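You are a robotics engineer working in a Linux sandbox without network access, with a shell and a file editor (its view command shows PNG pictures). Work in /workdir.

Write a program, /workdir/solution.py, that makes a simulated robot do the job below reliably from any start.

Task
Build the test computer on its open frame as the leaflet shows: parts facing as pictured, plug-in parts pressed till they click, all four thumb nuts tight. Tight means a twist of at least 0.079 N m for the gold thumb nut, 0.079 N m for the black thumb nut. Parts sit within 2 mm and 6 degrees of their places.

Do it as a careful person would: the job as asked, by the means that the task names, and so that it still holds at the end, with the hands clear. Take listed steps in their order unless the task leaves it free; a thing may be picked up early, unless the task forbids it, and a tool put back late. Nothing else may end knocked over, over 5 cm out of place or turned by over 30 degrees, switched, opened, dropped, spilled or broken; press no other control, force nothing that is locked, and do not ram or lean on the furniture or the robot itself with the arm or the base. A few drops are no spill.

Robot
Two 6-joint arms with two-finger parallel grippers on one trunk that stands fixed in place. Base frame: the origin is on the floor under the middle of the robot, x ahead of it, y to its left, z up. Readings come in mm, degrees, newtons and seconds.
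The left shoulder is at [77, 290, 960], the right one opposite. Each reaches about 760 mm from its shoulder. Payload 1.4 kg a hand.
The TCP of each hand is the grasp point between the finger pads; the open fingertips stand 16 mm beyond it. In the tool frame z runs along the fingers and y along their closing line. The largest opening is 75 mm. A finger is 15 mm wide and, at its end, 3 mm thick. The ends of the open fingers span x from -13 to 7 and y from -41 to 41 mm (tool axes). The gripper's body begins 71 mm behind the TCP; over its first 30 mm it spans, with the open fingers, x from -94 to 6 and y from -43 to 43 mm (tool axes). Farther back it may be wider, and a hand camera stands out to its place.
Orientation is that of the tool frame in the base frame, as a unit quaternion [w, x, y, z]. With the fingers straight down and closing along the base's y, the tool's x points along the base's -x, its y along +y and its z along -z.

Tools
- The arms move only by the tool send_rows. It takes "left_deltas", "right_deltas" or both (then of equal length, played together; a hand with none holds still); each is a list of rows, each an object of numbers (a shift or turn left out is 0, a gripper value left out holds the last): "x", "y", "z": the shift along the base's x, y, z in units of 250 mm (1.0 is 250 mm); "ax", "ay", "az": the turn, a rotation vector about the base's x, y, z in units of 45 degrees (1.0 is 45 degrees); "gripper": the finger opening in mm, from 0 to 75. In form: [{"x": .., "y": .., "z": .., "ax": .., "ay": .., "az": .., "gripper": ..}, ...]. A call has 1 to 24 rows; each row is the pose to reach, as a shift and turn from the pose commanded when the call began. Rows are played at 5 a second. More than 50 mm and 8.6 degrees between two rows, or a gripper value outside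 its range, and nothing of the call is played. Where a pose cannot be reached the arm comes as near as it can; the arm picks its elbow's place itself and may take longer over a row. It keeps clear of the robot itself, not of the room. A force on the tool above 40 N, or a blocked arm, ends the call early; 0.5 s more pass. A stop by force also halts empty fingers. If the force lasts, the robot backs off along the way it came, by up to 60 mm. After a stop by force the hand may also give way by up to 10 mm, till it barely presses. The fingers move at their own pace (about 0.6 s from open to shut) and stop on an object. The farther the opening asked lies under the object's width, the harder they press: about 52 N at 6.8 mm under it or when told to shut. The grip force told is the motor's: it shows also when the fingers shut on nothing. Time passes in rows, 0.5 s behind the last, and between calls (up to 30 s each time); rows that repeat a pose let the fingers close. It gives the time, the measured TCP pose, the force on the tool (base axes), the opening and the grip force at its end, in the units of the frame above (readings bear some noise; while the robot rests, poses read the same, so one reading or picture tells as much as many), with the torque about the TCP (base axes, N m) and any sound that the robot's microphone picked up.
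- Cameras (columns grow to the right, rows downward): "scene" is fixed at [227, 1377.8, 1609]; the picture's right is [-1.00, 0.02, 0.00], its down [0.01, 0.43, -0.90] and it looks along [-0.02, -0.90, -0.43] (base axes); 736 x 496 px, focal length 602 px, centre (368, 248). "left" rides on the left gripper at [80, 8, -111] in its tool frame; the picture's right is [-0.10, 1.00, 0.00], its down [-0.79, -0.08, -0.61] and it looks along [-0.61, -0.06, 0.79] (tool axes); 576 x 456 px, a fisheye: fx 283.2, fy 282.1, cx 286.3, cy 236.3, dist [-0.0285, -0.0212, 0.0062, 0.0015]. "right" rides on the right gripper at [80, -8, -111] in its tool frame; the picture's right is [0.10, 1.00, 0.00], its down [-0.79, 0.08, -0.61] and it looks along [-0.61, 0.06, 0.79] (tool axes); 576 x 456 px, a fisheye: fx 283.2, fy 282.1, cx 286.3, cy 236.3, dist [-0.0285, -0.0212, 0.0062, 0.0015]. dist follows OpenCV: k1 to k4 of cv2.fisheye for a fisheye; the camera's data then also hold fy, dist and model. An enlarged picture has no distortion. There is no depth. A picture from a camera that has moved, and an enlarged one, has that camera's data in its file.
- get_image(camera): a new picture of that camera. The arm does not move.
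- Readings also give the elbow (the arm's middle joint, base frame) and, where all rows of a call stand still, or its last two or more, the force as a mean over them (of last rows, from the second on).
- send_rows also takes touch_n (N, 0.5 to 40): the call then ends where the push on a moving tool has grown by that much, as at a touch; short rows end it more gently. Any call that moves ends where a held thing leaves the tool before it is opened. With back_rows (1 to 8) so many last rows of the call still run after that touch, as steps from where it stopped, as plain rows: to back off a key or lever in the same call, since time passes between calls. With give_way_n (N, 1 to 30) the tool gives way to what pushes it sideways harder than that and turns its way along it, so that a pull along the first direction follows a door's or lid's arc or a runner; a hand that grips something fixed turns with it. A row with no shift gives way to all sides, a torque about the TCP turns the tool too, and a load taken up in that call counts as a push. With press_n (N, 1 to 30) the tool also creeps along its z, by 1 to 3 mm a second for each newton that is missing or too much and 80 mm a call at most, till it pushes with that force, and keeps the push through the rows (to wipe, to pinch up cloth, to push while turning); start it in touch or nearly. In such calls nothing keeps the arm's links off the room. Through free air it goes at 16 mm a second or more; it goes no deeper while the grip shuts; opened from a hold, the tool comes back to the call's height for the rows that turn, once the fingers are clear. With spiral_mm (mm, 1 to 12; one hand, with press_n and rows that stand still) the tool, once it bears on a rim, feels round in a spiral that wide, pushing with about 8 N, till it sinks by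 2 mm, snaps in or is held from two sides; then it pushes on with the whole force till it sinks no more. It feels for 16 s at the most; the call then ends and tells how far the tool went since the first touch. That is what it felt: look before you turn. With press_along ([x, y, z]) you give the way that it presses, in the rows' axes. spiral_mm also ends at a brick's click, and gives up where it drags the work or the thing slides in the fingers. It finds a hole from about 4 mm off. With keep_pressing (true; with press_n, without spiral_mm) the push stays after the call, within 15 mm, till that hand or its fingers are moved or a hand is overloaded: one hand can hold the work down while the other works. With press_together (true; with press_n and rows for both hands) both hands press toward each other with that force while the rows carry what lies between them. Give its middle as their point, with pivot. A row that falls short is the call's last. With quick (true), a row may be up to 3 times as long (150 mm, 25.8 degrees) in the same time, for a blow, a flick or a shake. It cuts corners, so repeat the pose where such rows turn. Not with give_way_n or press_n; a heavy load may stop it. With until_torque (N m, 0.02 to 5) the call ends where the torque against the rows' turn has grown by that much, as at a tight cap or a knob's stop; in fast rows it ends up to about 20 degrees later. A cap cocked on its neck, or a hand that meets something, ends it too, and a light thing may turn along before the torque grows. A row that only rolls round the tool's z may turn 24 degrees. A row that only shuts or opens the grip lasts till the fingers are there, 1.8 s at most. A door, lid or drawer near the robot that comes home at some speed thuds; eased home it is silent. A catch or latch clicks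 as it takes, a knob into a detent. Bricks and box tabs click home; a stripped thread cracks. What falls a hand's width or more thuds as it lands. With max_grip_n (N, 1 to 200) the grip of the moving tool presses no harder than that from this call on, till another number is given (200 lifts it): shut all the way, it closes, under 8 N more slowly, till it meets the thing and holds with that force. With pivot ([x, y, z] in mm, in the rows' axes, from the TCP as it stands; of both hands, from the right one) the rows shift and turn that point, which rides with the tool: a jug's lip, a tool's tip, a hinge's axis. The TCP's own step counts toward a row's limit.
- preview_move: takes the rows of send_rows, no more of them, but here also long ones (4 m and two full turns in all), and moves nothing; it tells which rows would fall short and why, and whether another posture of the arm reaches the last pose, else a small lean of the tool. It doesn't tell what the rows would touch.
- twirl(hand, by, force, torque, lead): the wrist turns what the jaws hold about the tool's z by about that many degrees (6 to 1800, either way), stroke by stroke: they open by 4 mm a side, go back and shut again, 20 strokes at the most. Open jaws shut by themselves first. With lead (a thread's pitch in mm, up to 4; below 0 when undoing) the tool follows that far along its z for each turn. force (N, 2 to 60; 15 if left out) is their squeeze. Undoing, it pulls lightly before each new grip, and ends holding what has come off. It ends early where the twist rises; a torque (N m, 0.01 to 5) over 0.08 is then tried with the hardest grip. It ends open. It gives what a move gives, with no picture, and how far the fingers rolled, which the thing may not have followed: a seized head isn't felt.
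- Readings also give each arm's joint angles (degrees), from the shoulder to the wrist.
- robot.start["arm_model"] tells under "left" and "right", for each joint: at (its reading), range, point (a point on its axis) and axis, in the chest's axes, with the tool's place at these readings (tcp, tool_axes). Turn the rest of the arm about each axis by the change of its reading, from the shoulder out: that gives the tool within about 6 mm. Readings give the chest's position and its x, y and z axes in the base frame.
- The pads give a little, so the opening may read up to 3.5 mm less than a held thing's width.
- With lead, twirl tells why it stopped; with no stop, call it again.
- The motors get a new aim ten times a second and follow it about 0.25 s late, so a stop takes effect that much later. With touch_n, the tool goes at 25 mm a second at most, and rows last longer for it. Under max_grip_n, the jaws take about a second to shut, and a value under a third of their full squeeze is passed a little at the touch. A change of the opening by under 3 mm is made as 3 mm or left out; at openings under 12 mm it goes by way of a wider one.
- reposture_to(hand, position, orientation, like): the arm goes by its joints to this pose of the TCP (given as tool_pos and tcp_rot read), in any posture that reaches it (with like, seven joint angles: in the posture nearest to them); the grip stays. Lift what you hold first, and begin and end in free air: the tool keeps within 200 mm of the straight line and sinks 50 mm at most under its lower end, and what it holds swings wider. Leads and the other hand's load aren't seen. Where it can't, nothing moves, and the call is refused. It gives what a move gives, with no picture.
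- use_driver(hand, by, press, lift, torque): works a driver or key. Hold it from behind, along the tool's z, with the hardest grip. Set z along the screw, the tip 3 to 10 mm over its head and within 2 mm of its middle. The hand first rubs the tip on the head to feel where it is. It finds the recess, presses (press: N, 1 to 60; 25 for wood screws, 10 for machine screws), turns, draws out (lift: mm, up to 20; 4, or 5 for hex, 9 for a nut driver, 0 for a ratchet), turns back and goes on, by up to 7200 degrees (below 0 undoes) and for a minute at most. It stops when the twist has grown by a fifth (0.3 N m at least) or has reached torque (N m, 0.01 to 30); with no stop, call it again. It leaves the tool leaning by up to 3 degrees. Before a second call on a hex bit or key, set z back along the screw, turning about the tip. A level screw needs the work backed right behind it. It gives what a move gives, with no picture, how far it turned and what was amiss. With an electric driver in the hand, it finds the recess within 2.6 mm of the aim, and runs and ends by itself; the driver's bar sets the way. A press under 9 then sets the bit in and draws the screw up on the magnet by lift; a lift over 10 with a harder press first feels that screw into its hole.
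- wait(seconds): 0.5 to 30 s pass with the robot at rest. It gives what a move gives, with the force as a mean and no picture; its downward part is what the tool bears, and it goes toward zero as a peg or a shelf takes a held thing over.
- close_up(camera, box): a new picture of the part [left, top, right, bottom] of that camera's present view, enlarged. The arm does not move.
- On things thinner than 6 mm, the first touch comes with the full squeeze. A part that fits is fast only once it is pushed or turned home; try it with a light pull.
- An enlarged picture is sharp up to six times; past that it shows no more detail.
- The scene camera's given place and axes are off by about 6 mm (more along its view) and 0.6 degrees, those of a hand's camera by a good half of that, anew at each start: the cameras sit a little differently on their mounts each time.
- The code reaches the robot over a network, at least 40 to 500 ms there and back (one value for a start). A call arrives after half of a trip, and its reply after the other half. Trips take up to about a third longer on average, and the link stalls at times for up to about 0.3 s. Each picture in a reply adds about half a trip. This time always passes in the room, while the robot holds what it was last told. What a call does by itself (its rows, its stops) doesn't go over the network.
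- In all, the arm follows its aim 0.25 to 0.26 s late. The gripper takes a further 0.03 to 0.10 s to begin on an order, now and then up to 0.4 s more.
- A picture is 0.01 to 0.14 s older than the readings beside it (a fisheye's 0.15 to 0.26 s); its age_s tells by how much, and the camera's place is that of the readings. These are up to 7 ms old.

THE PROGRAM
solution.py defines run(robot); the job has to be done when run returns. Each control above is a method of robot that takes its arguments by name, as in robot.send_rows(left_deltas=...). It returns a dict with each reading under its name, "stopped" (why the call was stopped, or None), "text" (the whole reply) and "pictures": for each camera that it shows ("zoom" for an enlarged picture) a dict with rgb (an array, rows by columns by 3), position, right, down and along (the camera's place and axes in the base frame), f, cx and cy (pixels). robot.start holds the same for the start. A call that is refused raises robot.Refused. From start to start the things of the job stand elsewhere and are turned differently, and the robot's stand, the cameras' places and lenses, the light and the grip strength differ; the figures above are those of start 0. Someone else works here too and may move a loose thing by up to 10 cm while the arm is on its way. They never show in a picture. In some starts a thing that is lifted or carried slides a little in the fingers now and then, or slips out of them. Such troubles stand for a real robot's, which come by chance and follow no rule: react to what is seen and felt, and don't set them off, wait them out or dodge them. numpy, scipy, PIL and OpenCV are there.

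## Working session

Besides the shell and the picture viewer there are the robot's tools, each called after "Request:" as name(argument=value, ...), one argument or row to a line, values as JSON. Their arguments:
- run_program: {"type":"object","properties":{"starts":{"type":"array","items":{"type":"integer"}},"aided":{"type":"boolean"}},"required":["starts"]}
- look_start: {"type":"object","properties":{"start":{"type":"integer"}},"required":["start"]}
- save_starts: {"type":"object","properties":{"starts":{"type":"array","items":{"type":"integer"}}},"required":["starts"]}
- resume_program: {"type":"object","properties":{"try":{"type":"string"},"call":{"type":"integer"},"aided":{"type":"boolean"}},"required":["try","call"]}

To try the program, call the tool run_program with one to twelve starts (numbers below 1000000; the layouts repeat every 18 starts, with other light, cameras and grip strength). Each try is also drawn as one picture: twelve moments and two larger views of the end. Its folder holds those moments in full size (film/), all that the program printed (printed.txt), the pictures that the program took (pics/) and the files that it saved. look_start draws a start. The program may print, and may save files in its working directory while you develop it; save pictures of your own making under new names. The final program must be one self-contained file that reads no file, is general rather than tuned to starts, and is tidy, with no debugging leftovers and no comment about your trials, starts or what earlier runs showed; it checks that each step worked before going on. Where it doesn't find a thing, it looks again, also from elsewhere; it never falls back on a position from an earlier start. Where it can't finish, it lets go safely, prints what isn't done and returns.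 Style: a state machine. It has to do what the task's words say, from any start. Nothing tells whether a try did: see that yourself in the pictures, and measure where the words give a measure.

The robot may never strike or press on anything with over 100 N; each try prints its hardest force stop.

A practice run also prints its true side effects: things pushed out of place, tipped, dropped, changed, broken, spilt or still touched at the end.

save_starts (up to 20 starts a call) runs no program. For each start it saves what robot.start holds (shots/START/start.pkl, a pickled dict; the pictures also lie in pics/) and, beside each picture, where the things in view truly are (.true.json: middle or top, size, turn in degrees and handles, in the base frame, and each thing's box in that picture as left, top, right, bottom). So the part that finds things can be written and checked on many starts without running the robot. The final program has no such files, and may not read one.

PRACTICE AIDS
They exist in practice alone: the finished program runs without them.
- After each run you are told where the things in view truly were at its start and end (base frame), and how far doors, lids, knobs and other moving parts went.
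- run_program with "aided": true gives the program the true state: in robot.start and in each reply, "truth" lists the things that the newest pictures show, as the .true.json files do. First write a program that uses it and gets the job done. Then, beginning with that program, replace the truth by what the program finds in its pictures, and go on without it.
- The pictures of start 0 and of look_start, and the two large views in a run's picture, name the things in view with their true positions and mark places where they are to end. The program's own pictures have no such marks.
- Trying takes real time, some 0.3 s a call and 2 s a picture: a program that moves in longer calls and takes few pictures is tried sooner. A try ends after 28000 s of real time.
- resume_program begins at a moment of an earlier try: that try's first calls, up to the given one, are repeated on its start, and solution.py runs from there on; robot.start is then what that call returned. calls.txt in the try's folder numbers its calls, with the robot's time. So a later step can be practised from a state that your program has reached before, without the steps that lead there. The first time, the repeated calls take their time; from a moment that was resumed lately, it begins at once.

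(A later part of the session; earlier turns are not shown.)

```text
truly, at the end (base frame, mm): open test frame middle [490.0, 147.0, 756.0], turned -91.0 degrees; bare mainboard middle [491.0, 167.0, 777.0], turned -91.0 degrees; contact frame middle [506.0, 154.0, 772.0], turned -92.0 degrees; gold thumb nut middle [411.0, 91.0, 770.0], turned -168.0 degrees; purple memory module middle [447.0, 168.0, 781.0], turned -91.0 degrees; gold thumb nut middle [415.0, 247.0, 770.0], turned 67.0 degrees; black thumb nut middle [508.0, 197.0, 783.0], turned 41.0 degrees; purple memory module middle [428.0, 169.0, 781.0], turned -91.0 degrees; chipset heat sink middle [479.0, 220.0, 774.0], turned -91.0 degrees; start button module middle [426.0, 50.0, 762.0], turned -1.0 degrees; plug-in power module middle [485.0, 92.0, 784.0], turned -91.0 degrees; tower cooler middle [491.0, 155.0, 824.0], turned -91.0 degrees; cooler fan middle [473.0, 156.0, 840.0], turned -91.0 degrees; slim graphics card middle [509.0, 250.0, 804.0], turned -91.0 degrees; test drive middle [523.0, 45.0, 803.0], turned -92.0 degrees; yellow power lead middle [628.0, -420.0, 743.0]
0.70 c0.31 n210 su0.8 tw[ 0.2  0.2 -0.1  0.3 -0.2 -0.1] @[487.3 250.3 773.3]
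hover [2.25 0.07] 9.43 10.64 [-0.17  0.16 -0.68  1.06 -0.25 -0.03]
hover [ 2.37 -1.18] 11.47 12.2 [-0.14  0.03 -0.04  0.51 -0.08 -0.21]
hover [ 1.63 -0.76] 12.16 12.73 [-0.16  0.08 -0.02  0.3  -0.18 -0.11]
hover [ 2.9  -0.96] 12.09 12.82 [-0.05 -0.08  0.29  0.29  0.05  0.11]
lower [ 0.01 -0.12] [2.99 3.06] [ 0.3 -0.7 -0.5] 
lower [0.63 0.15] [1.8  2.21] [ 2.8 -0.8  3. ] 
bear 6.0 [-0.2   0.06] [1.19 1.33] [ 1.8 -0.2  4.3] 
bear 12.0 [-0.52  0.12] [-0.55 -0.34] [ 0.6 -1.3  9.2] 
bear 18.0 [-0.73 -0.03] [-2.7  -2.47] [ 1.7  0.6 15.2] 
bear 23.0 [-1.37 -1.59] [-4.15 -3.87] [ 2.8 -0.1 19.8] 
bear 27.0 [-3.03  0.09] [-6.89 -6.11] [ 2.4  0.  23.2] 
== checkpoint 1056 check card t=2578 real=3293
316 meas frame         ok  q0.52 s0.53 c0.51 n240 su0.9 tw[ 0.8  0.3  0.1  0.1 -0.1 -0. ] @[467.5 155.  740.4]
317 meas card          ok  q0.58 s0.66 c0.50 n337 su2.0 tw[-1.3  3.8 -0.9 -6.  -1.9 -0.2] @[485.  250.1 766.2]
318 meas frame         ok  q0.56 s0.56 c0.57 n216 su1.0 tw[ 0.2 -0.2  0.1 -0.   0.  -0. ] @[466.8 154.5 740.4]
319 meas card          BAD q0.38 s0.49 c0.29 n110 su1.1 tw[ 0.5  0.1 -0.6  0.  -0.  -0. ] @[485.5 250.3 765.6]
inspect [-0.16 -0.21] 1.33 4.49
== checkpoint 1059 press card t=2580 real=3299
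320 meas frame         ok  q0.67 s0.66 c0.69 n214 su1.6 tw[-1.3  0.2  0.9 -0.1  0.1 -0.2] @[465.2 154.7 741.2]
321 meas card          ok  q0.51 s0.58 c0.45 n619 su1.1 tw[ 0.1 -0.1 -0.5 -0.2 -0.1  0.1] @[485.1 250.1 765.8]
press 14.0 -0.42 [-3.08 -0.35 -1.71] [-0.41  1.19  0.29] [ 0.1  0.7 11.3] 
press 21.0 -0.74 [-3.51 -0.66 -4.28] [-0.47  1.45  0.3 ] [ 1.5  2.4 18.1] 
press 27.0 -1.53 [-4.39 -1.43 -7.08] [-0.53  1.87  0.22] [ 2.5  3.6 24.9] 
press 31.0 -1.75 [ -5.25  -1.63 -11.12] [-0.49  2.54  0.3 ] [ 1.4  3.9 27.8] 
press 31.97 -1.67 [ -5.11  -1.55 -12.84] [-0.48  2.71  0.3 ] [ 1.7  2.9 29.2] 
   #1073 send_rows ['heard: snap'] stopped in row 3 (left hand): the arm was blocked (hand on something outside); the commanded pose is now the measured one []
== checkpoint 1076 check card t=2620 real=3347
322 meas frame         ok  q0.65 s0.64 c0.66 n203 su2.7 tw[-1.2 -1.6  0.2 -0.2  0.1 -0.2] @[465.2 153.  740.5]
323 meas card          ok  q0.50 s0.54 c0.46 n632 su1.2 tw[ 0.3 -0.2  1.  -0.1  0.1  0.1] @[485.2 250.  764.4]
inspect [ 0.24 -0.21] 0.75 0.9
== checkpoint 1078 accept card t=2622 real=3350
== checkpoint 1078 finish card t=2622 real=3350
END calls 1079 t 2626.9 real 3352 cpu 393

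start 148: the program ran to its end; ended at 2072 s after 859 calls; force stops 2, the hardest at 43 N; side effects: none; picture: runs/068_start148/film.png
truly, at the start (base frame, mm): open test frame middle [456.0, 22.0, 756.0], turned -89.0 degrees; bare mainboard middle [515.0, 295.0, 776.0], turned -90.0 degrees; desktop processor middle [365.0, 355.0, 758.0], turned -90.0 degrees; contact frame middle [371.0, 266.0, 759.0], turned -92.0 degrees; black thumb nut middle [309.0, 239.0, 747.0], turned 68.0 degrees; purple memory module middle [349.0, -210.0, 760.0], turned -90.0 degrees; gold thumb nut middle [316.0, 162.0, 747.0], turned -166.0 degrees; black thumb nut middle [300.0, -47.0, 747.0], turned -15.0 degrees; purple memory module middle [390.0, -210.0, 760.0], turned -90.0 degrees; chipset heat sink middle [324.0, -89.0, 749.0], turned 57.0 degrees; start button module middle [623.0, 2.0, 748.0], turned 107.0 degrees; plug-in power module middle [370.0, -326.0, 763.0], turned -90.0 degrees; tower cooler middle [547.0, -393.0, 769.0], turned 98.0 degrees; cooler fan middle [335.0, -436.0, 752.0], turned 166.0 degrees; slim graphics card middle [515.0, -330.0, 783.0], turned -90.0 degrees; test drive middle [495.0, -273.0, 794.0], turned -90.0 degrees
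truly, at the end (base frame, mm): open test frame middle [456.0, 22.0, 756.0], turned -89.0 degrees; bare mainboard middle [456.0, 41.0, 777.0], turned -89.0 degrees; desktop processor middle [472.0, 30.0, 768.0], turned -89.0 degrees; contact frame middle [472.0, 29.0, 772.0], turned -89.0 degrees; gold thumb nut middle [379.0, -38.0, 770.0], turned 97.0 degrees; black thumb nut middle [473.0, -13.0, 783.0], turned -38.0 degrees; purple memory module middle [393.0, 40.0, 781.0], turned -89.0 degrees; gold thumb nut middle [376.0, 118.0, 770.0], turned 176.0 degrees; black thumb nut middle [472.0, 71.0, 783.0], turned 76.0 degrees; purple memory module middle [412.0, 41.0, 781.0], turned -89.0 degrees; chipset heat sink middle [442.0, 94.0, 774.0], turned 91.0 degrees; start button module middle [396.0, -78.0, 762.0], turned -180.0 degrees; plug-in power module middle [453.0, -34.0, 784.0], turned -89.0 degrees; tower cooler middle [457.0, 29.0, 824.0], turned -89.0 degrees; cooler fan middle [438.0, 29.0, 840.0], turned -89.0 degrees; slim graphics card middle [471.0, 125.0, 804.0], turned -89.0 degrees
.5  0.   0.1  0.1] @[440.6  19.3 739.8]
244 meas card          ok  q0.62 s0.69 c0.55 n407 su1.0 tw[-0.2 -0.  -0.3  0.1 -0.  -0. ] @[456.7 115.  773.9]
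245 meas frame         ok  q0.54 s0.52 c0.57 n97 su1.1 tw[ 0.   0.2 -0.2 -0.  -0.   0. ] @[441.2  19.3 740. ]
246 meas card          ok  q0.54 s0.48 c0.60 n707 su0.8 tw[ 0.5 -0.1  0.3 -0.2  0.1  0.1] @[457.1 114.8 774.3]
hover [ 0.93 -0.34] 10.79 10.81 [-0.03 -0.42  0.38 -0.14 -0.1  -0.03]
lower [-0.08 -0.89] [3.23 3.51] [ 0.4  1.1 -1.2] 
lower [ 0.67 -0.85] [1.97 2.49] [-1.6 -0.9  1.2] 
bear 6.0 [-2.05 -0.19] [0.28 0.47] [0.  0.  3.5] 
bear 12.0 [-4.67 -1.06] [-2.95 -1.84] [0.2 1.3 9.2] 
bear 14.13 [-5.42 -1.59] [-5.06 -3.62] [-0.6 -1.4 11. ] 
== checkpoint 835 check card t=2022 real=2644
247 meas frame         ok  q0.52 s0.52 c0.52 n230 su1.0 tw[-0.8  0.1 -0.1 -0.   0.2  0.1] @[440.2  19.1 740.1]
248 meas card          ok  q0.46 s0.53 c0.40 n597 su2.3 tw[-1.1  3.7 -2.4 -6.1 -2.1 -0.2] @[456.3 114.9 764.9]
249 meas frame         ok  q0.56 s0.56 c0.57 n119 su1.6 tw[ 0.4 -0.   0.3 -0.1 -0.   0.1] @[441.6  19.  740.5]
250 meas card          ok  q0.53 s0.50 c0.56 n635 su1.9 tw[ 0.1 -0.2  0.6 -0.  -0.  -0. ] @[456.2 114.8 765.7]
inspect [ 0.02 -0.49] 0.53 3.75
== checkpoint 838 press card t=2024 real=2651
251 meas frame         ok  q0.61 s0.62 c0.59 n153 su2.2 tw[ 0.5  1.9  0.2  0.2 -0.1  0.1] @[441.8  21.2 740.4]
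252 meas card          ok  q0.51 s0.49 c0.53 n612 su1.9 tw[ 0.1 -0.2 -0.5 -0.2  0.   0.2] @[456.3 114.7 765.1]
press 14.0 -1.97 [-0.08 -1.97 -0.02] [-0.36  0.21  0.1 ] [ 2.9  0.9 13.7] 
press 21.0 -2.33 [-0.17 -2.33 -1.22] [-0.51  0.21  0.02] [-0.9  2.9 18.8] 
press 27.0 -2.68 [-0.85 -2.68 -2.91] [-0.59  0.29  0.02] [ 0.9  3.1 24.9] 
press 31.0 -1.83 [-2.22 -1.85 -7.53] [-0.43  0.77  0.03] [-1.3  3.4 28.5] 
press 31.2 -1.61 [-2.51 -1.63 -9.22] [-0.35  0.85  0.04] [-0.5  4.1 29.2] 
   #853 send_rows ['heard: snap'] stopped in row 3 (left hand): the force on the tool passed its limit at 43 N (the readings are from after the stop); the commanded pose is now the measured one []
== checkpoint 856 check card t=2064 real=2706
253 meas frame         ok  q0.62 s0.64 c0.61 n142 su2.7 tw[-1.2 -1.6  0.7 -0.3  0.1 -0.3] @[439.9  17.4 740.9]
254 meas card          ok  q0.54 s0.54 c0.53 n579 su1.6 tw[ 0.1 -0.9  0.1  0.4 -0.3  0.4] @[456.4 114.8 763.5]
inspect [ 0.3  -0.71] -0.06 0.44
== checkpoint 858 accept card t=2066 real=2709
== checkpoint 858 finish card t=2066 real=2709
END calls 859 t 2071.7 real 2712 cpu 286

start 150: the program ran to its end; ended at 2081 s after 927 calls; force stops 1, the hardest at 44 N; side effects: none; picture: runs/068_start150/film.png
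truly, at the start (base frame, mm): open test frame middle [495.0, 35.0, 756.0], turned -90.0 degrees; bare mainboard middle [515.0, 295.0, 776.0], turned -90.0 degrees; desktop processor middle [360.0, 358.0, 758.0], turned -92.0 degrees; contact frame middle [365.0, 260.0, 759.0], turned -90.0 degrees; black thumb nut middle [310.0, -27.0, 747.0], turned -75.0 degrees; purple memory module middle [349.0, -210.0, 760.0], turned -90.0 degrees; black thumb nut middle [347.0, 7.0, 747.0], turned -97.0 degrees; purple memory module middle [390.0, -210.0, 760.0], turned -90.0 degrees; chipset heat sink middle [297.0, -230.0, 749.0], turned 53.0 degrees; start button module middle [308.0, -82.0, 748.0], turned 54.0 degrees; plug-in power module middle [370.0, -327.0, 763.0], turned -90.0 degrees; tower cooler middle [612.0, -171.0, 773.0], turned -138.0 degrees; cooler fan middle [534.0, -427.0, 752.0], turned -5.0 degrees; slim graphics card middle [515.0, -330.0, 783.0], turned -90.0 degrees; test drive middle [495.0, -273.0, 794.0], turned -90.0 degrees; yellow power lead middle [528.0, -520.0, 743.0]
truly, at the end (base frame, mm): open test frame middle [463.0, 54.0, 756.0], turned -91.0 degrees; bare mainboard middle [464.0, 74.0, 777.0], turned -91.0 degrees; contact frame middle [480.0, 62.0, 772.0], turned -91.0 degrees; gold thumb nut middle [384.0, -2.0, 770.0], turned -93.0 degrees; black thumb nut middle [479.0, 20.0, 783.0], turned -1.0 degrees; purple memory module middle [401.0, 75.0, 781.0], turned -91.0 degrees; gold thumb nut middle [386.0, 154.0, 770.0], turned -153.0 degrees; black thumb nut middle [480.0, 104.0, 783.0], turned 131.0 degrees; purple memory module middle [420.0, 75.0, 781.0], turned -91.0 degrees; chipset heat sink middle [452.0, 127.0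, 774.0], turned 89.0 degrees; start button module middle [399.0, -44.0, 762.0], turned 179.0 degrees; plug-in power module middle [458.0, -1.0, 784.0], turned -92.0 degrees; tower cooler middle [464.0, 62.0, 824.0], turned -91.0 degrees; cooler fan middle [445.0, 62.0, 840.0], turned -91.0 degrees; slim graphics card middle [481.0, 157.0, 804.0], turned -91.0 degrees; test drive middle [496.0, -47.0, 803.0], turned -91.0 degrees
 2.08] [-0.7 -0.8  0.5] 
bear 6.0 [-0.52 -0.25] [-0.09 -0.  ] [-0.9  0.9  4.7] 
bear 12.0 [-2.46 -1.48] [-2.3  -1.79] [ 0.2 -0.1  9.4] 
bear 13.47 [-2.23 -2.56] [-3.1  -2.34] [ 0.  -0.8 13.1] 
witness None
swinging [-0.   -0.31  0.59 -0.43 -0.07 -0.06]
260 meas frame         ok  q0.55 s0.49 c0.63 n208 su1.2 tw[-0.  -0.5 -0.8 -0.1  0.2  0.1] @[452.9  50.5 739.6]
261 meas card          ok  q0.67 s0.70 c0.65 n139 su1.1 tw[-0.4 -0.  -0.   0.  -0.1 -0.1] @[471.6 147.  765.4]
262 meas frame         ok  q0.54 s0.59 c0.50 n98 su1.1 tw[ 0.2  0.2  0.1 -0.  -0.  -0.1] @[453.4  51.4 740.5]
263 meas card          ok  q0.51 s0.49 c0.53 n550 su0.6 tw[ 0.   0.1 -0.2 -0.2 -0.5 -0. ] @[472.3 147.  765.2]
in touch [0.63 0.02] [0.58 2.05]
== checkpoint 903 check card t=2037 real=2601
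swinging [-0.   -0.53  0.99 -0.65 -0.03 -0.1 ]
264 meas frame         ok  q0.55 s0.55 c0.55 n229 su1.0 tw[ 0.2 -0.9  0.4 -0.1 -0.   0. ] @[453.5  50.2 740.9]
265 meas card          ok  q0.50 s0.51 c0.49 n582 su2.3 tw[-1.3  3.7 -1.8 -6.1 -2.1 -0.1] @[471.6 146.4 765.6]
266 meas frame         ok  q0.55 s0.55 c0.56 n117 su0.8 tw[ 0.   0.3  0.1  0.  -0.   0.1] @[453.4  51.6 740.5]
267 meas card          ok  q0.56 s0.59 c0.53 n627 su1.2 tw[ 0.2 -0.   0.2 -0.1  0.   0. ] @[471.6 146.5 765.9]
inspect [ 0.12 -0.45] 0.52 4.01
== checkpoint 907 press card t=2038 real=2607
268 meas frame         ok  q0.59 s0.61 c0.58 n151 su1.0 tw[ 0.2  0.4  0.6  0.1 -0.1  0.1] @[453.6  51.8 741. ]
269 meas card          ok  q0.53 s0.54 c0.52 n605 su1.8 tw[ 0.2 -0.3 -0.3 -0.1  0.   0.2] @[471.8 146.2 765.5]
press 14.0 -1.99 [-0.36 -1.98  0.49] [-0.52  0.65  0.15] [-0.1  2.  11.7] 
press 21.0 -2.66 [-0.8  -2.64 -0.99] [-0.67  0.82  0.07] [ 0.5  3.2 20.2] 
press 27.0 -2.27 [-2.03 -2.23 -3.44] [-0.75  1.23 -0.01] [ 0.7  3.3 25.1] 
press 30.82 -2.36 [-2.23 -2.31 -6.71] [-0.83  1.47 -0.  ] [ 0.7  3.9 27.7] 
   #921 send_rows ['heard: snap'] stopped in row 3 (left hand): the force on the tool passed its limit at 44 N (the readings are from after the stop); the commanded pose is now the measured one []
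== checkpoint 924 check card t=2073 real=2651
270 meas frame         ok  q0.59 s0.62 c0.57 n135 su1.7 tw[-0.9 -0.8  0.4 -0.1  0.1 -0.2] @[452.3  50.4 740.9]
271 meas card          ok  q0.56 s0.58 c0.54 n588 su1.6 tw[-0.  -1.  -0.1  0.3 -0.3  0.3] @[471.5 146.2 763.4]
inspect [ 0.23 -0.68] -0.16 0.32
== checkpoint 926 accept card t=2075 real=2654
== checkpoint 926 finish card t=2075 real=2654
END calls 927 t 2080.6 real 2657 cpu 306

start 151: the program ran to its end; ended at 2364 s after 924 calls; force stops 1, the hardest at 43 N; side effects: none; picture: runs/068_start151/film.png
truly, at the start (base frame, mm): open test frame middle [629.0, 186.0, 756.0], turned -81.0 degrees; bare mainboard middle [615.0, 445.0, 776.0], turned -90.0 degrees; desktop processor middle [465.0, 501.0, 758.0], turned -90.0 degrees; contact frame middle [475.0, 408.0, 759.0], turned -89.0 degrees; gold thumb nut middle [472.0, 283.0, 747.0], turned 124.0 degrees; black thumb nut middle [484.0, 238.0, 747.0], turned 176.0 degrees; purple memory module middle [449.0, -60.0, 760.0], turned -90.0 degrees; gold thumb nut middle [392.0, 433.0, 747.0], turned -131.0 degrees; black thumb nut middle [440.0, 205.0, 747.0], turned -49.0 degrees; purple memory module middle [490.0, -60.0, 760.0], turned -90.0 degrees; chipset heat sink middle [412.0, 83.0, 749.0], turned 3.0 degrees; start button module middle [414.0, -208.0, 748.0], turned 95.0 degrees; plug-in power module middle [470.0, -177.0, 763.0], turned -90.0 degrees; tower cooler middle [579.0, -35.0, 774.0], turned -103.0 degrees; cooler fan middle [524.0, -262.0, 755.0], turned -127.0 degrees; slim graphics card middle [615.0, -180.0, 783.0], turned -90.0 degrees
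truly, at the end (base frame, mm): open test frame middle [474.0, 199.0, 756.0], turned -90.0 degrees; bare mainboard middle [474.0, 218.0, 777.0], turned -90.0 degrees; contact frame middle [490.0, 206.0, 772.0], turned -90.0 degrees; gold thumb nut middle [396.0, 141.0, 770.0], turned 125.0 degrees; purple memory module middle [430.0, 218.0, 781.0], turned -90.0 degrees; gold thumb nut middle [397.0, 297.0, 770.0], turned -110.0 degrees; black thumb nut middle [490.0, 248.0, 783.0], turned -22.0 degrees; purple memory module middle [411.0, 219.0, 781.0], turned -90.0 degrees; chipset heat sink middle [461.0, 271.0, 774.0], turned 180.0 degrees; start button module middle [412.0, 100.0, 762.0], turned 179.0 degrees; plug-in power module middle [470.0, 143.0, 784.0], turned -90.0 degrees; tower cooler middle [475.0, 206.0, 824.0], turned -90.0 degrees; cooler fan middle [456.0, 206.0, 840.0], turned -90.0 degrees; slim graphics card middle [491.0, 302.0, 804.0], turned -90.0 degrees; test drive middle [509.0, 98.0, 803.0], turned -90.0 degrees; yellow power lead middle [628.0, -370.0, 743.0]
tw[-0.3 -0.6  0.8 -0.1  0.1 -0.1] @[471.7 205.2 741. ]
250 meas card          ok  q0.56 s0.61 c0.52 n442 su1.5 tw[-0.2  0.  -1.4 -0.3 -1.   0.1] @[490.5 303.3 786.5]
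251 meas frame         ok  q0.55 s0.51 c0.59 n226 su1.6 tw[-0.3  0.5  0.1  0.1  0.   0. ] @[471.9 206.5 740.3]
252 meas card          ok  q0.55 s0.62 c0.50 n436 su0.7 tw[ 0.3 -0.  -0.4 -0.1 -0.4  0. ] @[490.4 301.1 775. ]
hover [ 1.16 -0.67] 11.69 12.03 [-0.05  0.06 -0.1   0.26 -0.08 -0.11]
hover [0.13 0.08] 11.07 11.18 [-0.06  0.02 -0.25  0.3  -0.13 -0.13]
lower [-0.1  -0.28] [10.09 10.19] [-1.   0.6  0.5] 
bear 4.0 [-0.19 -0.13] [ 9.99 10.09] [-0.7 -0.2  0. ] 
stir [-1.73  0.6 ] [3.62 4.41] [-0.1 -0.3  0.1] 
lower [-1.05  0.18] [3.6 3.8] [0.8 0.5 1.3] 
bear 6.0 [-1.27  0.84] [3.51 3.74] [-1.5  0.1  2.7] 
bear 12.0 [-0.99  1.1 ] [2.61 3.01] [-1.1 -0.2  9.1] 
bear 18.0 [-0.86  1.13] [1.84 2.07] [-1.8 -0.5 15.6] 
bear 23.0 [-1.13  1.68] [0.82 1.4 ] [-0.9 -0.2 19.9] 
bear 27.0 [-1.2   1.63] [-0.08  0.83] [-0.2  0.3 24.3] 
== checkpoint 904 check card t=2319 real=2903
253 meas frame         ok  q0.52 s0.50 c0.55 n243 su0.6 tw[-0.1  0.4 -0.   0.  -0.  -0. ] @[472.1 206.3 740.2]
254 meas card          ok  q0.56 s0.64 c0.49 n338 su1.8 tw[-0.6  3.8 -1.4 -6.  -1.1 -0.2] @[488.8 301.6 765.9]
inspect [ 0.02 -0.33] 1.58 3.4
== checkpoint 906 press card t=2321 real=2907
255 meas frame         ok  q0.59 s0.63 c0.55 n144 su0.9 tw[ 0.2  0.5  0.5  0.  -0.   0.1] @[472.4 206.5 740.8]
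256 meas card          ok  q0.52 s0.52 c0.51 n611 su1.7 tw[ 0.1 -0.5 -0.9 -0.2 -0.2 -0. ] @[488.9 301.  765.1]
press 14.0 -1.34 [-1.54 -1.33  0.19] [-0.53  0.53  0.16] [ 0.7  1.6 12.1] 
press 21.0 -1.53 [-2.06 -1.52 -1.2 ] [-0.62  0.45  0.16] [ 0.   3.6 19.6] 
press 27.0 -1.73 [-4.13 -1.7  -3.61] [-0.77  1.1   0.14] [-0.2  3.8 24.3] 
press 28.82 -1.93 [-3.77 -1.91 -5.38] [-0.69  0.86  0.15] [ 1.1  4.5 26.2] 
   #918 send_rows ['heard: snap'] stopped in row 3 (left hand): the force on the tool passed its limit at 43 N (the readings are from after the stop); the commanded pose is now the measured one []
== checkpoint 921 check card t=2356 real=2949
257 meas frame         ok  q0.59 s0.61 c0.57 n140 su1.4 tw[-0.  -0.7  0.4 -0.1  0.  -0.2] @[472.  205.2 740.6]
258 meas card          ok  q0.53 s0.57 c0.49 n586 su1.2 tw[ 0.1 -0.9 -0.3  0.6 -0.2  0.2] @[488.9 301.5 763.1]
inspect [ 0.16 -0.42] -0.29 -0.06
== checkpoint 923 accept card t=2357 real=2954
== checkpoint 923 finish card t=2357 real=2954
END calls 924 t 2364.3 real 2958 cpu 316

start 152: the program ran to its end; ended at 3116 s after 1139 calls; force stops 1, the hardest at 48 N; side effects: none; picture: runs/068_start152/film.png
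truly, at the start (base frame, mm): open test frame middle [586.0, -5.0, 756.0], turned -90.0 degrees; bare mainboard middle [615.0, 245.0, 776.0], turned -90.0 degrees; desktop processor middle [465.0, 305.0, 758.0], turned -90.0 degrees; contact frame middle [465.0, 210.0, 759.0], turned -90.0 degrees; gold thumb nut middle [420.0, 29.0, 747.0], turned -152.0 degrees; black thumb nut middle [435.0, -71.0, 747.0], turned 46.0 degrees; purple memory module middle [449.0, -260.0, 760.0], turned -90.0 degrees; purple memory module middle [490.0, -260.0, 760.0], turned -90.0 degrees; chipset heat sink middle [396.0, -382.0, 749.0], turned 22.0 degrees; start button module middle [425.0, -13.0, 748.0], turned -114.0 degrees; plug-in power module middle [470.0, -376.0, 763.0], turned -90.0 degrees; tower cooler middle [451.0, -472.0, 767.0], turned -77.0 degrees; cooler fan middle [552.0, -230.0, 784.0], turned -90.0 degrees; slim graphics card middle [615.0, -380.0, 783.0], turned -90.0 degrees; test drive middle [595.0, -323.0, 794.0], turned -90.0 degrees
truly, at the end (base frame, mm): open test frame middle [483.0, 3.0, 756.0], turned -88.0 degrees; bare mainboard middle [483.0, 23.0, 777.0], turned -88.0 degrees; contact frame middle [499.0, 12.0, 772.0], turned -88.0 degrees; gold thumb nut middle [401.0, 98.0, 770.0], turned -78.0 degrees; black thumb nut middle [498.0, 53.0, 783.0], turned 177.0 degrees; purple memory module middle [439.0, 21.0, 781.0], turned -88.0 degrees; gold thumb nut middle [408.0, -58.0, 770.0], turned -151.0 degrees; black thumb nut middle [501.0, -31.0, 783.0], turned -90.0 degrees; purple memory module middle [420.0, 20.0, 781.0], turned -88.0 degrees; chipset heat sink middle [468.0, 75.0, 774.0], turned -178.0 degrees; start button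 module middle [426.0, -99.0, 762.0], turned -178.0 degrees; plug-in power module middle [482.0, -53.0, 784.0], turned -88.0 degrees; tower cooler middle [484.0, 11.0, 824.0], turned -88.0 degrees; cooler fan middle [465.0, 10.0, 840.0], turned -88.0 degrees; slim graphics card middle [496.0, 107.0, 804.0], turned -88.0 degrees; test drive middle [523.0, -97.0, 803.0], turned -88.0 degrees
1.82] [-0.1  1.   9.3] 
bear 14.35 [-4.82 -1.95] [-5.54 -2.39] [ 1.   0.  12.8] 
== checkpoint 1102 check card t=3034 real=3595
323 meas frame         ok  q0.53 s0.52 c0.55 n236 su1.0 tw[-0.8  0.2  0.2 -0.   0.1  0.1] @[478.1   3.8 740.7]
324 meas card          ok  q0.53 s0.61 c0.46 n456 su2.4 tw[-0.5  3.8 -2.5 -6.3 -1.7 -0.3] @[492.   99.8 765.1]
swinging [ 0.04  0.1   0.53 -0.47 -0.21 -0.15]
325 meas frame         ok  q0.57 s0.55 c0.58 n102 su2.0 tw[ 0.7  0.2  0.1 -0.  -0.   0.1] @[479.6   3.9 740.6]
326 meas card          ok  q0.54 s0.58 c0.50 n636 su2.2 tw[ 0.2  0.1  0.7 -0.   0.1 -0. ] @[491.7 100.1 766. ]
inspect [ 0.17 -0.58] 1.1 3.29
== checkpoint 1106 press card t=3036 real=3602
327 meas frame         ok  q0.61 s0.64 c0.58 n162 su0.7 tw[ 0.2  0.3  0.3 -0.  -0.   0. ] @[479.2   4.1 740.8]
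328 meas card          ok  q0.54 s0.56 c0.52 n613 su1.8 tw[ 0.3 -0.2 -0.3 -0.1  0.   0.2] @[492.   99.6 765.6]
press 14.0 -9.91 [ 1.73 -9.85  0.9 ] [-2.34 -0.1  -0.12] [-0.5  0.3 11.4] 
== checkpoint 1119 check card t=3074 real=3633
329 meas frame         ok  q0.63 s0.69 c0.57 n132 su0.8 tw[-0.4 -0.3  0.3 -0.   0.  -0.1] @[478.6   3.5 740.8]
330 meas card          ok  q0.56 s0.60 c0.53 n621 su1.9 tw[-0.8  3.3 -1.8 -5.4 -1.6 -0.3] @[491.6 100.  765.5]
inspect [ 0.14 -0.39] 0.99 3.19
== checkpoint 1121 press card t=3076 real=3636
331 meas frame         ok  q0.64 s0.64 c0.63 n142 su2.1 tw[ 0.8  0.7  0.2  0.1 -0.1  0.1] @[479.8   4.6 740.6]
332 meas card          ok  q0.54 s0.56 c0.51 n607 su1.4 tw[ 0.2  0.  -0.1 -0.3 -0.1  0.1] @[491.9 100.  765.6]
press 14.0 -2.8 [ 1.87 -2.73 -0.88] [-0.37  0.07 -0.02] [-0.5  2.2 11.9] 
press 21.0 -2.52 [ 2.14 -2.44 -2.57] [-0.52 -0.09  0.03] [-1.1  2.8 19.8] 
press 27.0 -1.82 [ 0.37 -1.8  -5.35] [-0.61  0.15 -0.06] [-0.1  1.6 25.4] 
press 29.75 -1.78 [-0.21 -1.78 -6.84] [-0.53  0.22 -0.06] [ 0.7  2.7 28.2] 
   #1133 send_rows ['heard: snap'] stopped in row 2 (left hand): the force on the tool passed its limit at 48 N (the readings are from after the stop); the commanded pose is now the measured one []
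== checkpoint 1136 check card t=3108 real=3673
333 meas frame         ok  q0.63 s0.66 c0.60 n139 su1.0 tw[-0.3 -0.8 -0.  -0.1  0.  -0.1] @[478.6   3.1 740.5]
334 meas card          ok  q0.58 s0.63 c0.54 n573 su1.4 tw[ 0.3 -0.7  0.5  0.4 -0.1  0.1] @[491.8 100.  764.1]
inspect [ 0.34 -0.41] 0.38 0.6
== checkpoint 1138 accept card t=3109 real=3676
== checkpoint 1138 finish card t=3109 real=3677
END calls 1139 t 3116.2 real 3679 cpu 333

start 153: the program ran to its end; ended at 3453 s after 1318 calls; force stops 0; side effects: none; picture: runs/068_start153/film.png
truly, at the start (base frame, mm): open test frame middle [605.0, 68.0, 756.0], turned -170.0 degrees; bare mainboard middle [613.0, 293.0, 776.0], turned -90.0 degrees; desktop processor middle [465.0, 355.0, 758.0], turned -90.0 degrees; contact frame middle [477.0, 257.0, 759.0], turned -90.0 degrees; gold thumb nut middle [412.0, 437.0, 747.0], turned -103.0 degrees; black thumb nut middle [565.0, 429.0, 747.0], turned 11.0 degrees; purple memory module middle [449.0, -210.0, 760.0], turned -90.0 degrees; gold thumb nut middle [408.0, -77.0, 747.0], turned -28.0 degrees; black thumb nut middle [402.0, -146.0, 747.0], turned 163.0 degrees; purple memory module middle [490.0, -210.0, 760.0], turned -90.0 degrees; chipset heat sink middle [431.0, -5.0, 749.0], turned -138.0 degrees; start button module middle [423.0, 52.0, 748.0], turned 74.0 degrees; plug-in power module middle [470.0, -327.0, 763.0], turned -90.0 degrees; tower cooler middle [705.0, -130.0, 770.0], turned 50.0 degrees; cooler fan middle [712.0, -278.0, 756.0], turned -9.0 degrees; slim graphics card middle [615.0, -330.0, 783.0], turned -90.0 degrees
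truly, at the end (base frame, mm): open test frame middle [495.0, 75.0, 756.0], turned 176.0 degrees; bare mainboard middle [516.0, 73.0, 777.0], turned 176.0 degrees; desktop processor middle [503.0, 58.0, 768.0], turned 176.0 degrees; contact frame middle [503.0, 58.0, 772.0], turned 176.0 degrees; gold thumb nut middle [599.0, 145.0, 770.0], turned -84.0 degrees; black thumb nut middle [544.0, 55.0, 783.0], turned -30.0 degrees; purple memory module middle [520.0, 136.0, 781.0], turned 176.0 degrees; gold thumb nut middle [443.0, 157.0, 770.0], turned -78.0 degrees; black thumb nut middle [460.0, 61.0, 783.0], turned -165.0 degrees; purple memory module middle [519.0, 117.0, 781.0], turned 176.0 degrees; chipset heat sink middle [569.0, 82.0, 774.0], turned -94.0 degrees; start button module middle [401.0, 144.0, 762.0], turned 87.0 degrees; plug-in power module middle [441.0, 83.0, 784.0], turned 176.0 degrees; tower cooler middle [503.0, 73.0, 824.0], turned 176.0 degrees; cooler fan middle [504.0, 92.0, 840.0], turned 176.0 degrees; slim graphics card middle [598.0, 51.0, 804.0], turned 176.0 degrees
eas card          ok  q0.63 s0.58 c0.68 n131 su1.1 tw[-0.2 -0.3  0.3 -0.1  0.  -0. ] @[579.6  56.4 772.5]
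352 meas frame         ok  q0.59 s0.55 c0.63 n138 su1.0 tw[-0.2  0.1  0.3  0.  -0.   0. ] @[485.7  80.5 740.8]
353 meas card          ok  q0.64 s0.79 c0.52 n167 su0.5 tw[ 0.2  0.2 -0.2  0.3 -0.1  0. ] @[579.9  56.9 772.2]
hover [ 0.56 -0.97] 8.91 9.25 [ 0.07 -0.04 -0.63  0.65  0.12 -0.22]
hover [-0.05 -1.31] 14.04 14.07 [-0.01  0.12  0.24 -0.6   0.14  0.02]
hover [-0.53  1.07] 13.54 13.69 [ 0.01 -0.16  0.6  -0.37  0.09  0.26]
lower [-1.23  3.07] [8.59 9.02] [1.7 0.7 1.1] 
bear 4.0 [0.01 2.48] [6.78 7.39] [-2.  -0.1  1.8] 
stir [1.9  0.38] [-0.89  0.38] [-0.2 -0.2  0.1] 
lower [0.73 1.1 ] [1.31 1.59] [-0.1 -0.6 -0.2] 
bear 6.0 [1.83 0.52] [-1.74 -0.59] [-0.3  0.   3. ] 
bear 12.0 [ 2.94 -1.14] [-5.09 -3.09] [ 1.5  0.7 11.2] 
bear 12.38 [ 4.04 -1.85] [-5.96 -3.67] [-1.2 -0.1 10.4] 
== checkpoint 1293 check card t=3394 real=3926
swinging [-0.12 -0.24  0.49 -0.47 -0.14  0.22]
354 meas frame         ok  q0.52 s0.49 c0.56 n129 su1.3 tw[ 0.5 -0.7 -0.4  0.   0.  -0.1] @[486.3  79.7 740.1]
355 meas card          ok  q0.69 s0.63 c0.75 n143 su2.6 tw[ 3.9 -0.4 -0.8 -1.3  5.8 -0.3] @[580.6  56.1 766.2]
356 meas frame         ok  q0.57 s0.56 c0.59 n147 su1.5 tw[-0.   0.3  0.2  0.   0.   0.1] @[485.8  80.6 740.8]
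357 meas card          ok  q0.57 s0.70 c0.46 n253 su1.0 tw[ 0.4  0.3 -0.3 -0.  -0.  -0. ] @[580.9  57.2 765.7]
inspect [0.32 0.22] 1.29 3.98
== checkpoint 1297 press card t=3396 real=3934
swinging [ 0.07  0.13 -0.47  0.36  0.26  0.05]
358 meas frame         ok  q0.56 s0.55 c0.57 n185 su2.4 tw[ 1.   1.2  0.8 -0.1 -0.1 -0. ] @[487.   81.5 741.4]
359 meas card          ok  q0.45 s0.49 c0.41 n568 su1.1 tw[ 0.1 -0.1 -0.3 -0.1  0.2 -0.1] @[580.6  57.1 765.6]
press 13.51 0.73 [ 0.75  0.65 -4.05] [-0.1  -0.12  0.18] [ 1.5  0.3 11.5] 
   #1310 send_rows ['heard: snap'] stopped in row 4 (left hand): the arm was blocked (hand on something outside); the commanded pose is now the measured one []
== checkpoint 1313 check card t=3442 real=3981
swinging [ 0.04  0.18 -0.6   0.42  0.23  0.02]
360 meas frame         ok  q0.53 s0.52 c0.54 n181 su3.2 tw[-1.1 -1.8 -0.1 -0.2  0.1 -0.3] @[484.7  78.5 740.5]
361 meas card          ok  q0.43 s0.48 c0.38 n513 su1.0 tw[ 0.2 -0.6  0.4  0.5  0.  -0.3] @[580.9  57.2 763.6]
inspect [0.06 0.41] -0.04 0.7
== checkpoint 1316 accept card t=3443 real=3985
== checkpoint 1316 finish card t=3443 real=3985
END calls 1318 t 3453.3 real 3990 cpu 449

start 155: the program ran to its end; ended at 1827 s after 786 calls; force stops 1, the hardest at 40 N; side effects: none; picture: runs/068_start155/film.png
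truly, at the start (base frame, mm): open test frame middle [505.0, -27.0, 756.0], turned -89.0 degrees; bare mainboard middle [515.0, 245.0, 776.0], turned -90.0 degrees; desktop processor middle [365.0, 305.0, 758.0], turned -90.0 degrees; contact frame middle [365.0, 210.0, 759.0], turned -90.0 degrees; gold thumb nut middle [314.0, -58.0, 747.0], turned 26.0 degrees; black thumb nut middle [340.0, 386.0, 747.0], turned 62.0 degrees; purple memory module middle [349.0, -260.0, 760.0], turned -90.0 degrees; gold thumb nut middle [357.0, -50.0, 747.0], turned 14.0 degrees; black thumb nut middle [311.0, -330.0, 747.0], turned -87.0 degrees; purple memory module middle [390.0, -260.0, 760.0], turned -90.0 degrees; chipset heat sink middle [648.0, -132.0, 749.0], turned 26.0 degrees; start button module middle [308.0, -140.0, 748.0], turned 5.0 degrees; plug-in power module middle [370.0, -376.0, 763.0], turned -90.0 degrees; tower cooler middle [616.0, -308.0, 768.0], turned -111.0 degrees; cooler fan middle [452.0, -230.0, 784.0], turned -90.0 degrees; slim graphics card middle [515.0, -380.0, 783.0], turned -90.0 degrees
truly, at the end (base frame, mm): open test frame middle [457.0, 1.0, 756.0], turned -90.0 degrees; bare mainboard middle [457.0, 21.0, 777.0], turned -90.0 degrees; contact frame middle [473.0, 9.0, 772.0], turned -90.0 degrees; gold thumb nut middle [379.0, 100.0, 770.0], turned -5.0 degrees; black thumb nut middle [474.0, 51.0, 783.0], turned -58.0 degrees; purple memory module middle [413.0, 22.0, 781.0], turned -90.0 degrees; gold thumb nut middle [378.0, -56.0, 770.0], turned 21.0 degrees; black thumb nut middle [473.0, -33.0, 783.0], turned 57.0 degrees; purple memory module middle [394.0, 22.0, 781.0], turned -91.0 degrees; chipset heat sink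 middle [445.0, 74.0, 774.0], turned -1.0 degrees; start button module middle [394.0, -97.0, 762.0], turned 180.0 degrees; plug-in power module middle [453.0, -54.0, 784.0], turned -90.0 degrees; tower cooler middle [458.0, 9.0, 824.0], turned -90.0 degrees; cooler fan middle [439.0, 9.0, 840.0], turned -90.0 degrees; slim graphics card middle [474.0, 105.0, 804.0], turned -90.0 degrees; test drive middle [491.0, -100.0, 803.0], turned -90.0 degrees
    ok  q0.53 s0.44 c0.64 n714 su1.0 tw[ 0.3 -0.6 -0.3 -0.3  0.3  0.1] @[457.3  96.3 786.2]
250 meas frame         ok  q0.58 s0.53 c0.63 n228 su0.7 tw[-0.  -0.  -0.3  0.   0.   0. ] @[442.4   2.2 740. ]
251 meas card          ok  q0.67 s0.72 c0.62 n442 su0.9 tw[-0.1  0.   0.   0.1 -0.3 -0. ] @[459.   98.7 775.3]
252 meas frame         ok  q0.50 s0.45 c0.56 n107 su1.5 tw[-0.3  0.3 -0.1 -0.   0.1 -0.1] @[442.1   2.4 740.2]
253 meas card          ok  q0.53 s0.44 c0.65 n657 su1.1 tw[ 0.2 -0.4 -0.  -0.3  0.3  0.1] @[459.2  98.  775.3]
hover [-0.22  0.39] 12.17 12.4 [ 0.06  0.1  -0.2   0.19  0.29 -0.01]
lower [0.1  0.34] [7.78 7.85] [-0.1  0.   2.1] 
bear 4.0 [-1.2  0. ] [1.7  2.29] [ 0.5 -0.1 -1.3] 
lower [ 0.98 -0.68] [1.69 2.12] [-0.1  1.   1.3] 
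bear 6.0 [-0.77 -0.44] [0.59 0.71] [-0.8  0.8  5.5] 
bear 12.0 [-1.91 -2.22] [-0.99 -0.63] [-0.9 -0.8  7.9] 
bear 16.36 [-3.87 -3.35] [-3.14 -2.42] [-0.5  0.1 14.5] 
== checkpoint 764 check card t=1779 real=2369
254 meas frame         ok  q0.54 s0.57 c0.52 n244 su0.7 tw[ 0.1  0.1  0.5 -0.  -0.   0.1] @[442.5   2.2 740.8]
255 meas card          ok  q0.51 s0.56 c0.47 n600 su2.4 tw[-1.   3.6 -2.4 -6.1 -2.1 -0.2] @[459.6  97.7 764.7]
256 meas frame         ok  q0.52 s0.46 c0.59 n107 su1.2 tw[ 0.1  0.6  0.1  0.   0.  -0. ] @[442.5   2.8 740.4]
257 meas card          ok  q0.50 s0.45 c0.56 n632 su1.7 tw[ 0.2 -0.2  0.4 -0.   0.1  0. ] @[459.5  97.6 765.2]
inspect [ 0.13 -0.53] 0.4 3.66
== checkpoint 767 press card t=1780 real=2380
258 meas frame         ok  q0.60 s0.58 c0.63 n158 su0.9 tw[-0.1  0.5  0.4  0.  -0.   0. ] @[442.4   2.8 740.6]
259 meas card          ok  q0.50 s0.46 c0.53 n607 su1.9 tw[-0.  -0.5 -0.6 -0.1  0.   0.2] @[459.4  97.2 764.6]
press 14.0 -1.87 [-1.41 -1.86  0.43] [-0.29  0.55  0.35] [-0.4  2.1 12.6] 
press 21.0 -2.62 [-1.81 -2.61 -0.97] [-0.44  0.72  0.27] [-0.4  1.8 20.1] 
press 27.0 -2.78 [-2.98 -2.77 -3.12] [-0.35  0.95  0.19] [ 0.1  2.4 25.3] 
   #781 send_rows ['heard: snap'] None []
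press 30.99 -2.73 [-2.4  -2.72 -6.94] [-0.43  0.88  0.11] [ 0.1  3.2 29.1] heard: snap
== checkpoint 783 check card t=1819 real=2423
260 meas frame         ok  q0.59 s0.57 c0.61 n140 su2.2 tw[-1.  -1.3  0.6 -0.1 -0.  -0.2] @[441.5   0.9 740.9]
261 meas card          ok  q0.53 s0.49 c0.57 n609 su1.8 tw[-0.  -1.1 -0.9  0.5 -0.3  0.2] @[459.3  97.4 762.2]
inspect [ 0.18 -0.59] -0.76 -0.38
== checkpoint 785 accept card t=1821 real=2427
== checkpoint 785 finish card t=1821 real=2427
END calls 786 t 1826.9 real 2430 cpu 237

start 156: the program ran to its end; ended at 2329 s after 914 calls; force stops 0; side effects: none; picture: runs/068_start156/film.png
truly, at the start (base frame, mm): open test frame middle [541.0, 100.0, 756.0], turned -91.0 degrees; bare mainboard middle [565.0, 345.0, 776.0], turned -90.0 degrees; desktop processor middle [416.0, 406.0, 758.0], turned -86.0 degrees; contact frame middle [415.0, 310.0, 759.0], turned -90.0 degrees; gold thumb nut middle [382.0, 57.0, 747.0], turned 50.0 degrees; black thumb nut middle [367.0, 230.0, 747.0], turned -70.0 degrees; purple memory module middle [399.0, -160.0, 760.0], turned -90.0 degrees; gold thumb nut middle [414.0, 161.0, 747.0], turned 8.0 degrees; black thumb nut middle [387.0, 116.0, 747.0], turned -112.0 degrees; purple memory module middle [440.0, -160.0, 760.0], turned -90.0 degrees; chipset heat sink middle [361.0, 167.0, 749.0], turned -43.0 degrees; start button module middle [550.0, -56.0, 748.0], turned -180.0 degrees; plug-in power module middle [420.0, -277.0, 763.0], turned -90.0 degrees; tower cooler middle [680.0, -223.0, 770.0], turned 21.0 degrees; cooler fan middle [502.0, -130.0, 784.0], turned -90.0 degrees; slim graphics card middle [565.0, -279.0, 783.0], turned -90.0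 degrees
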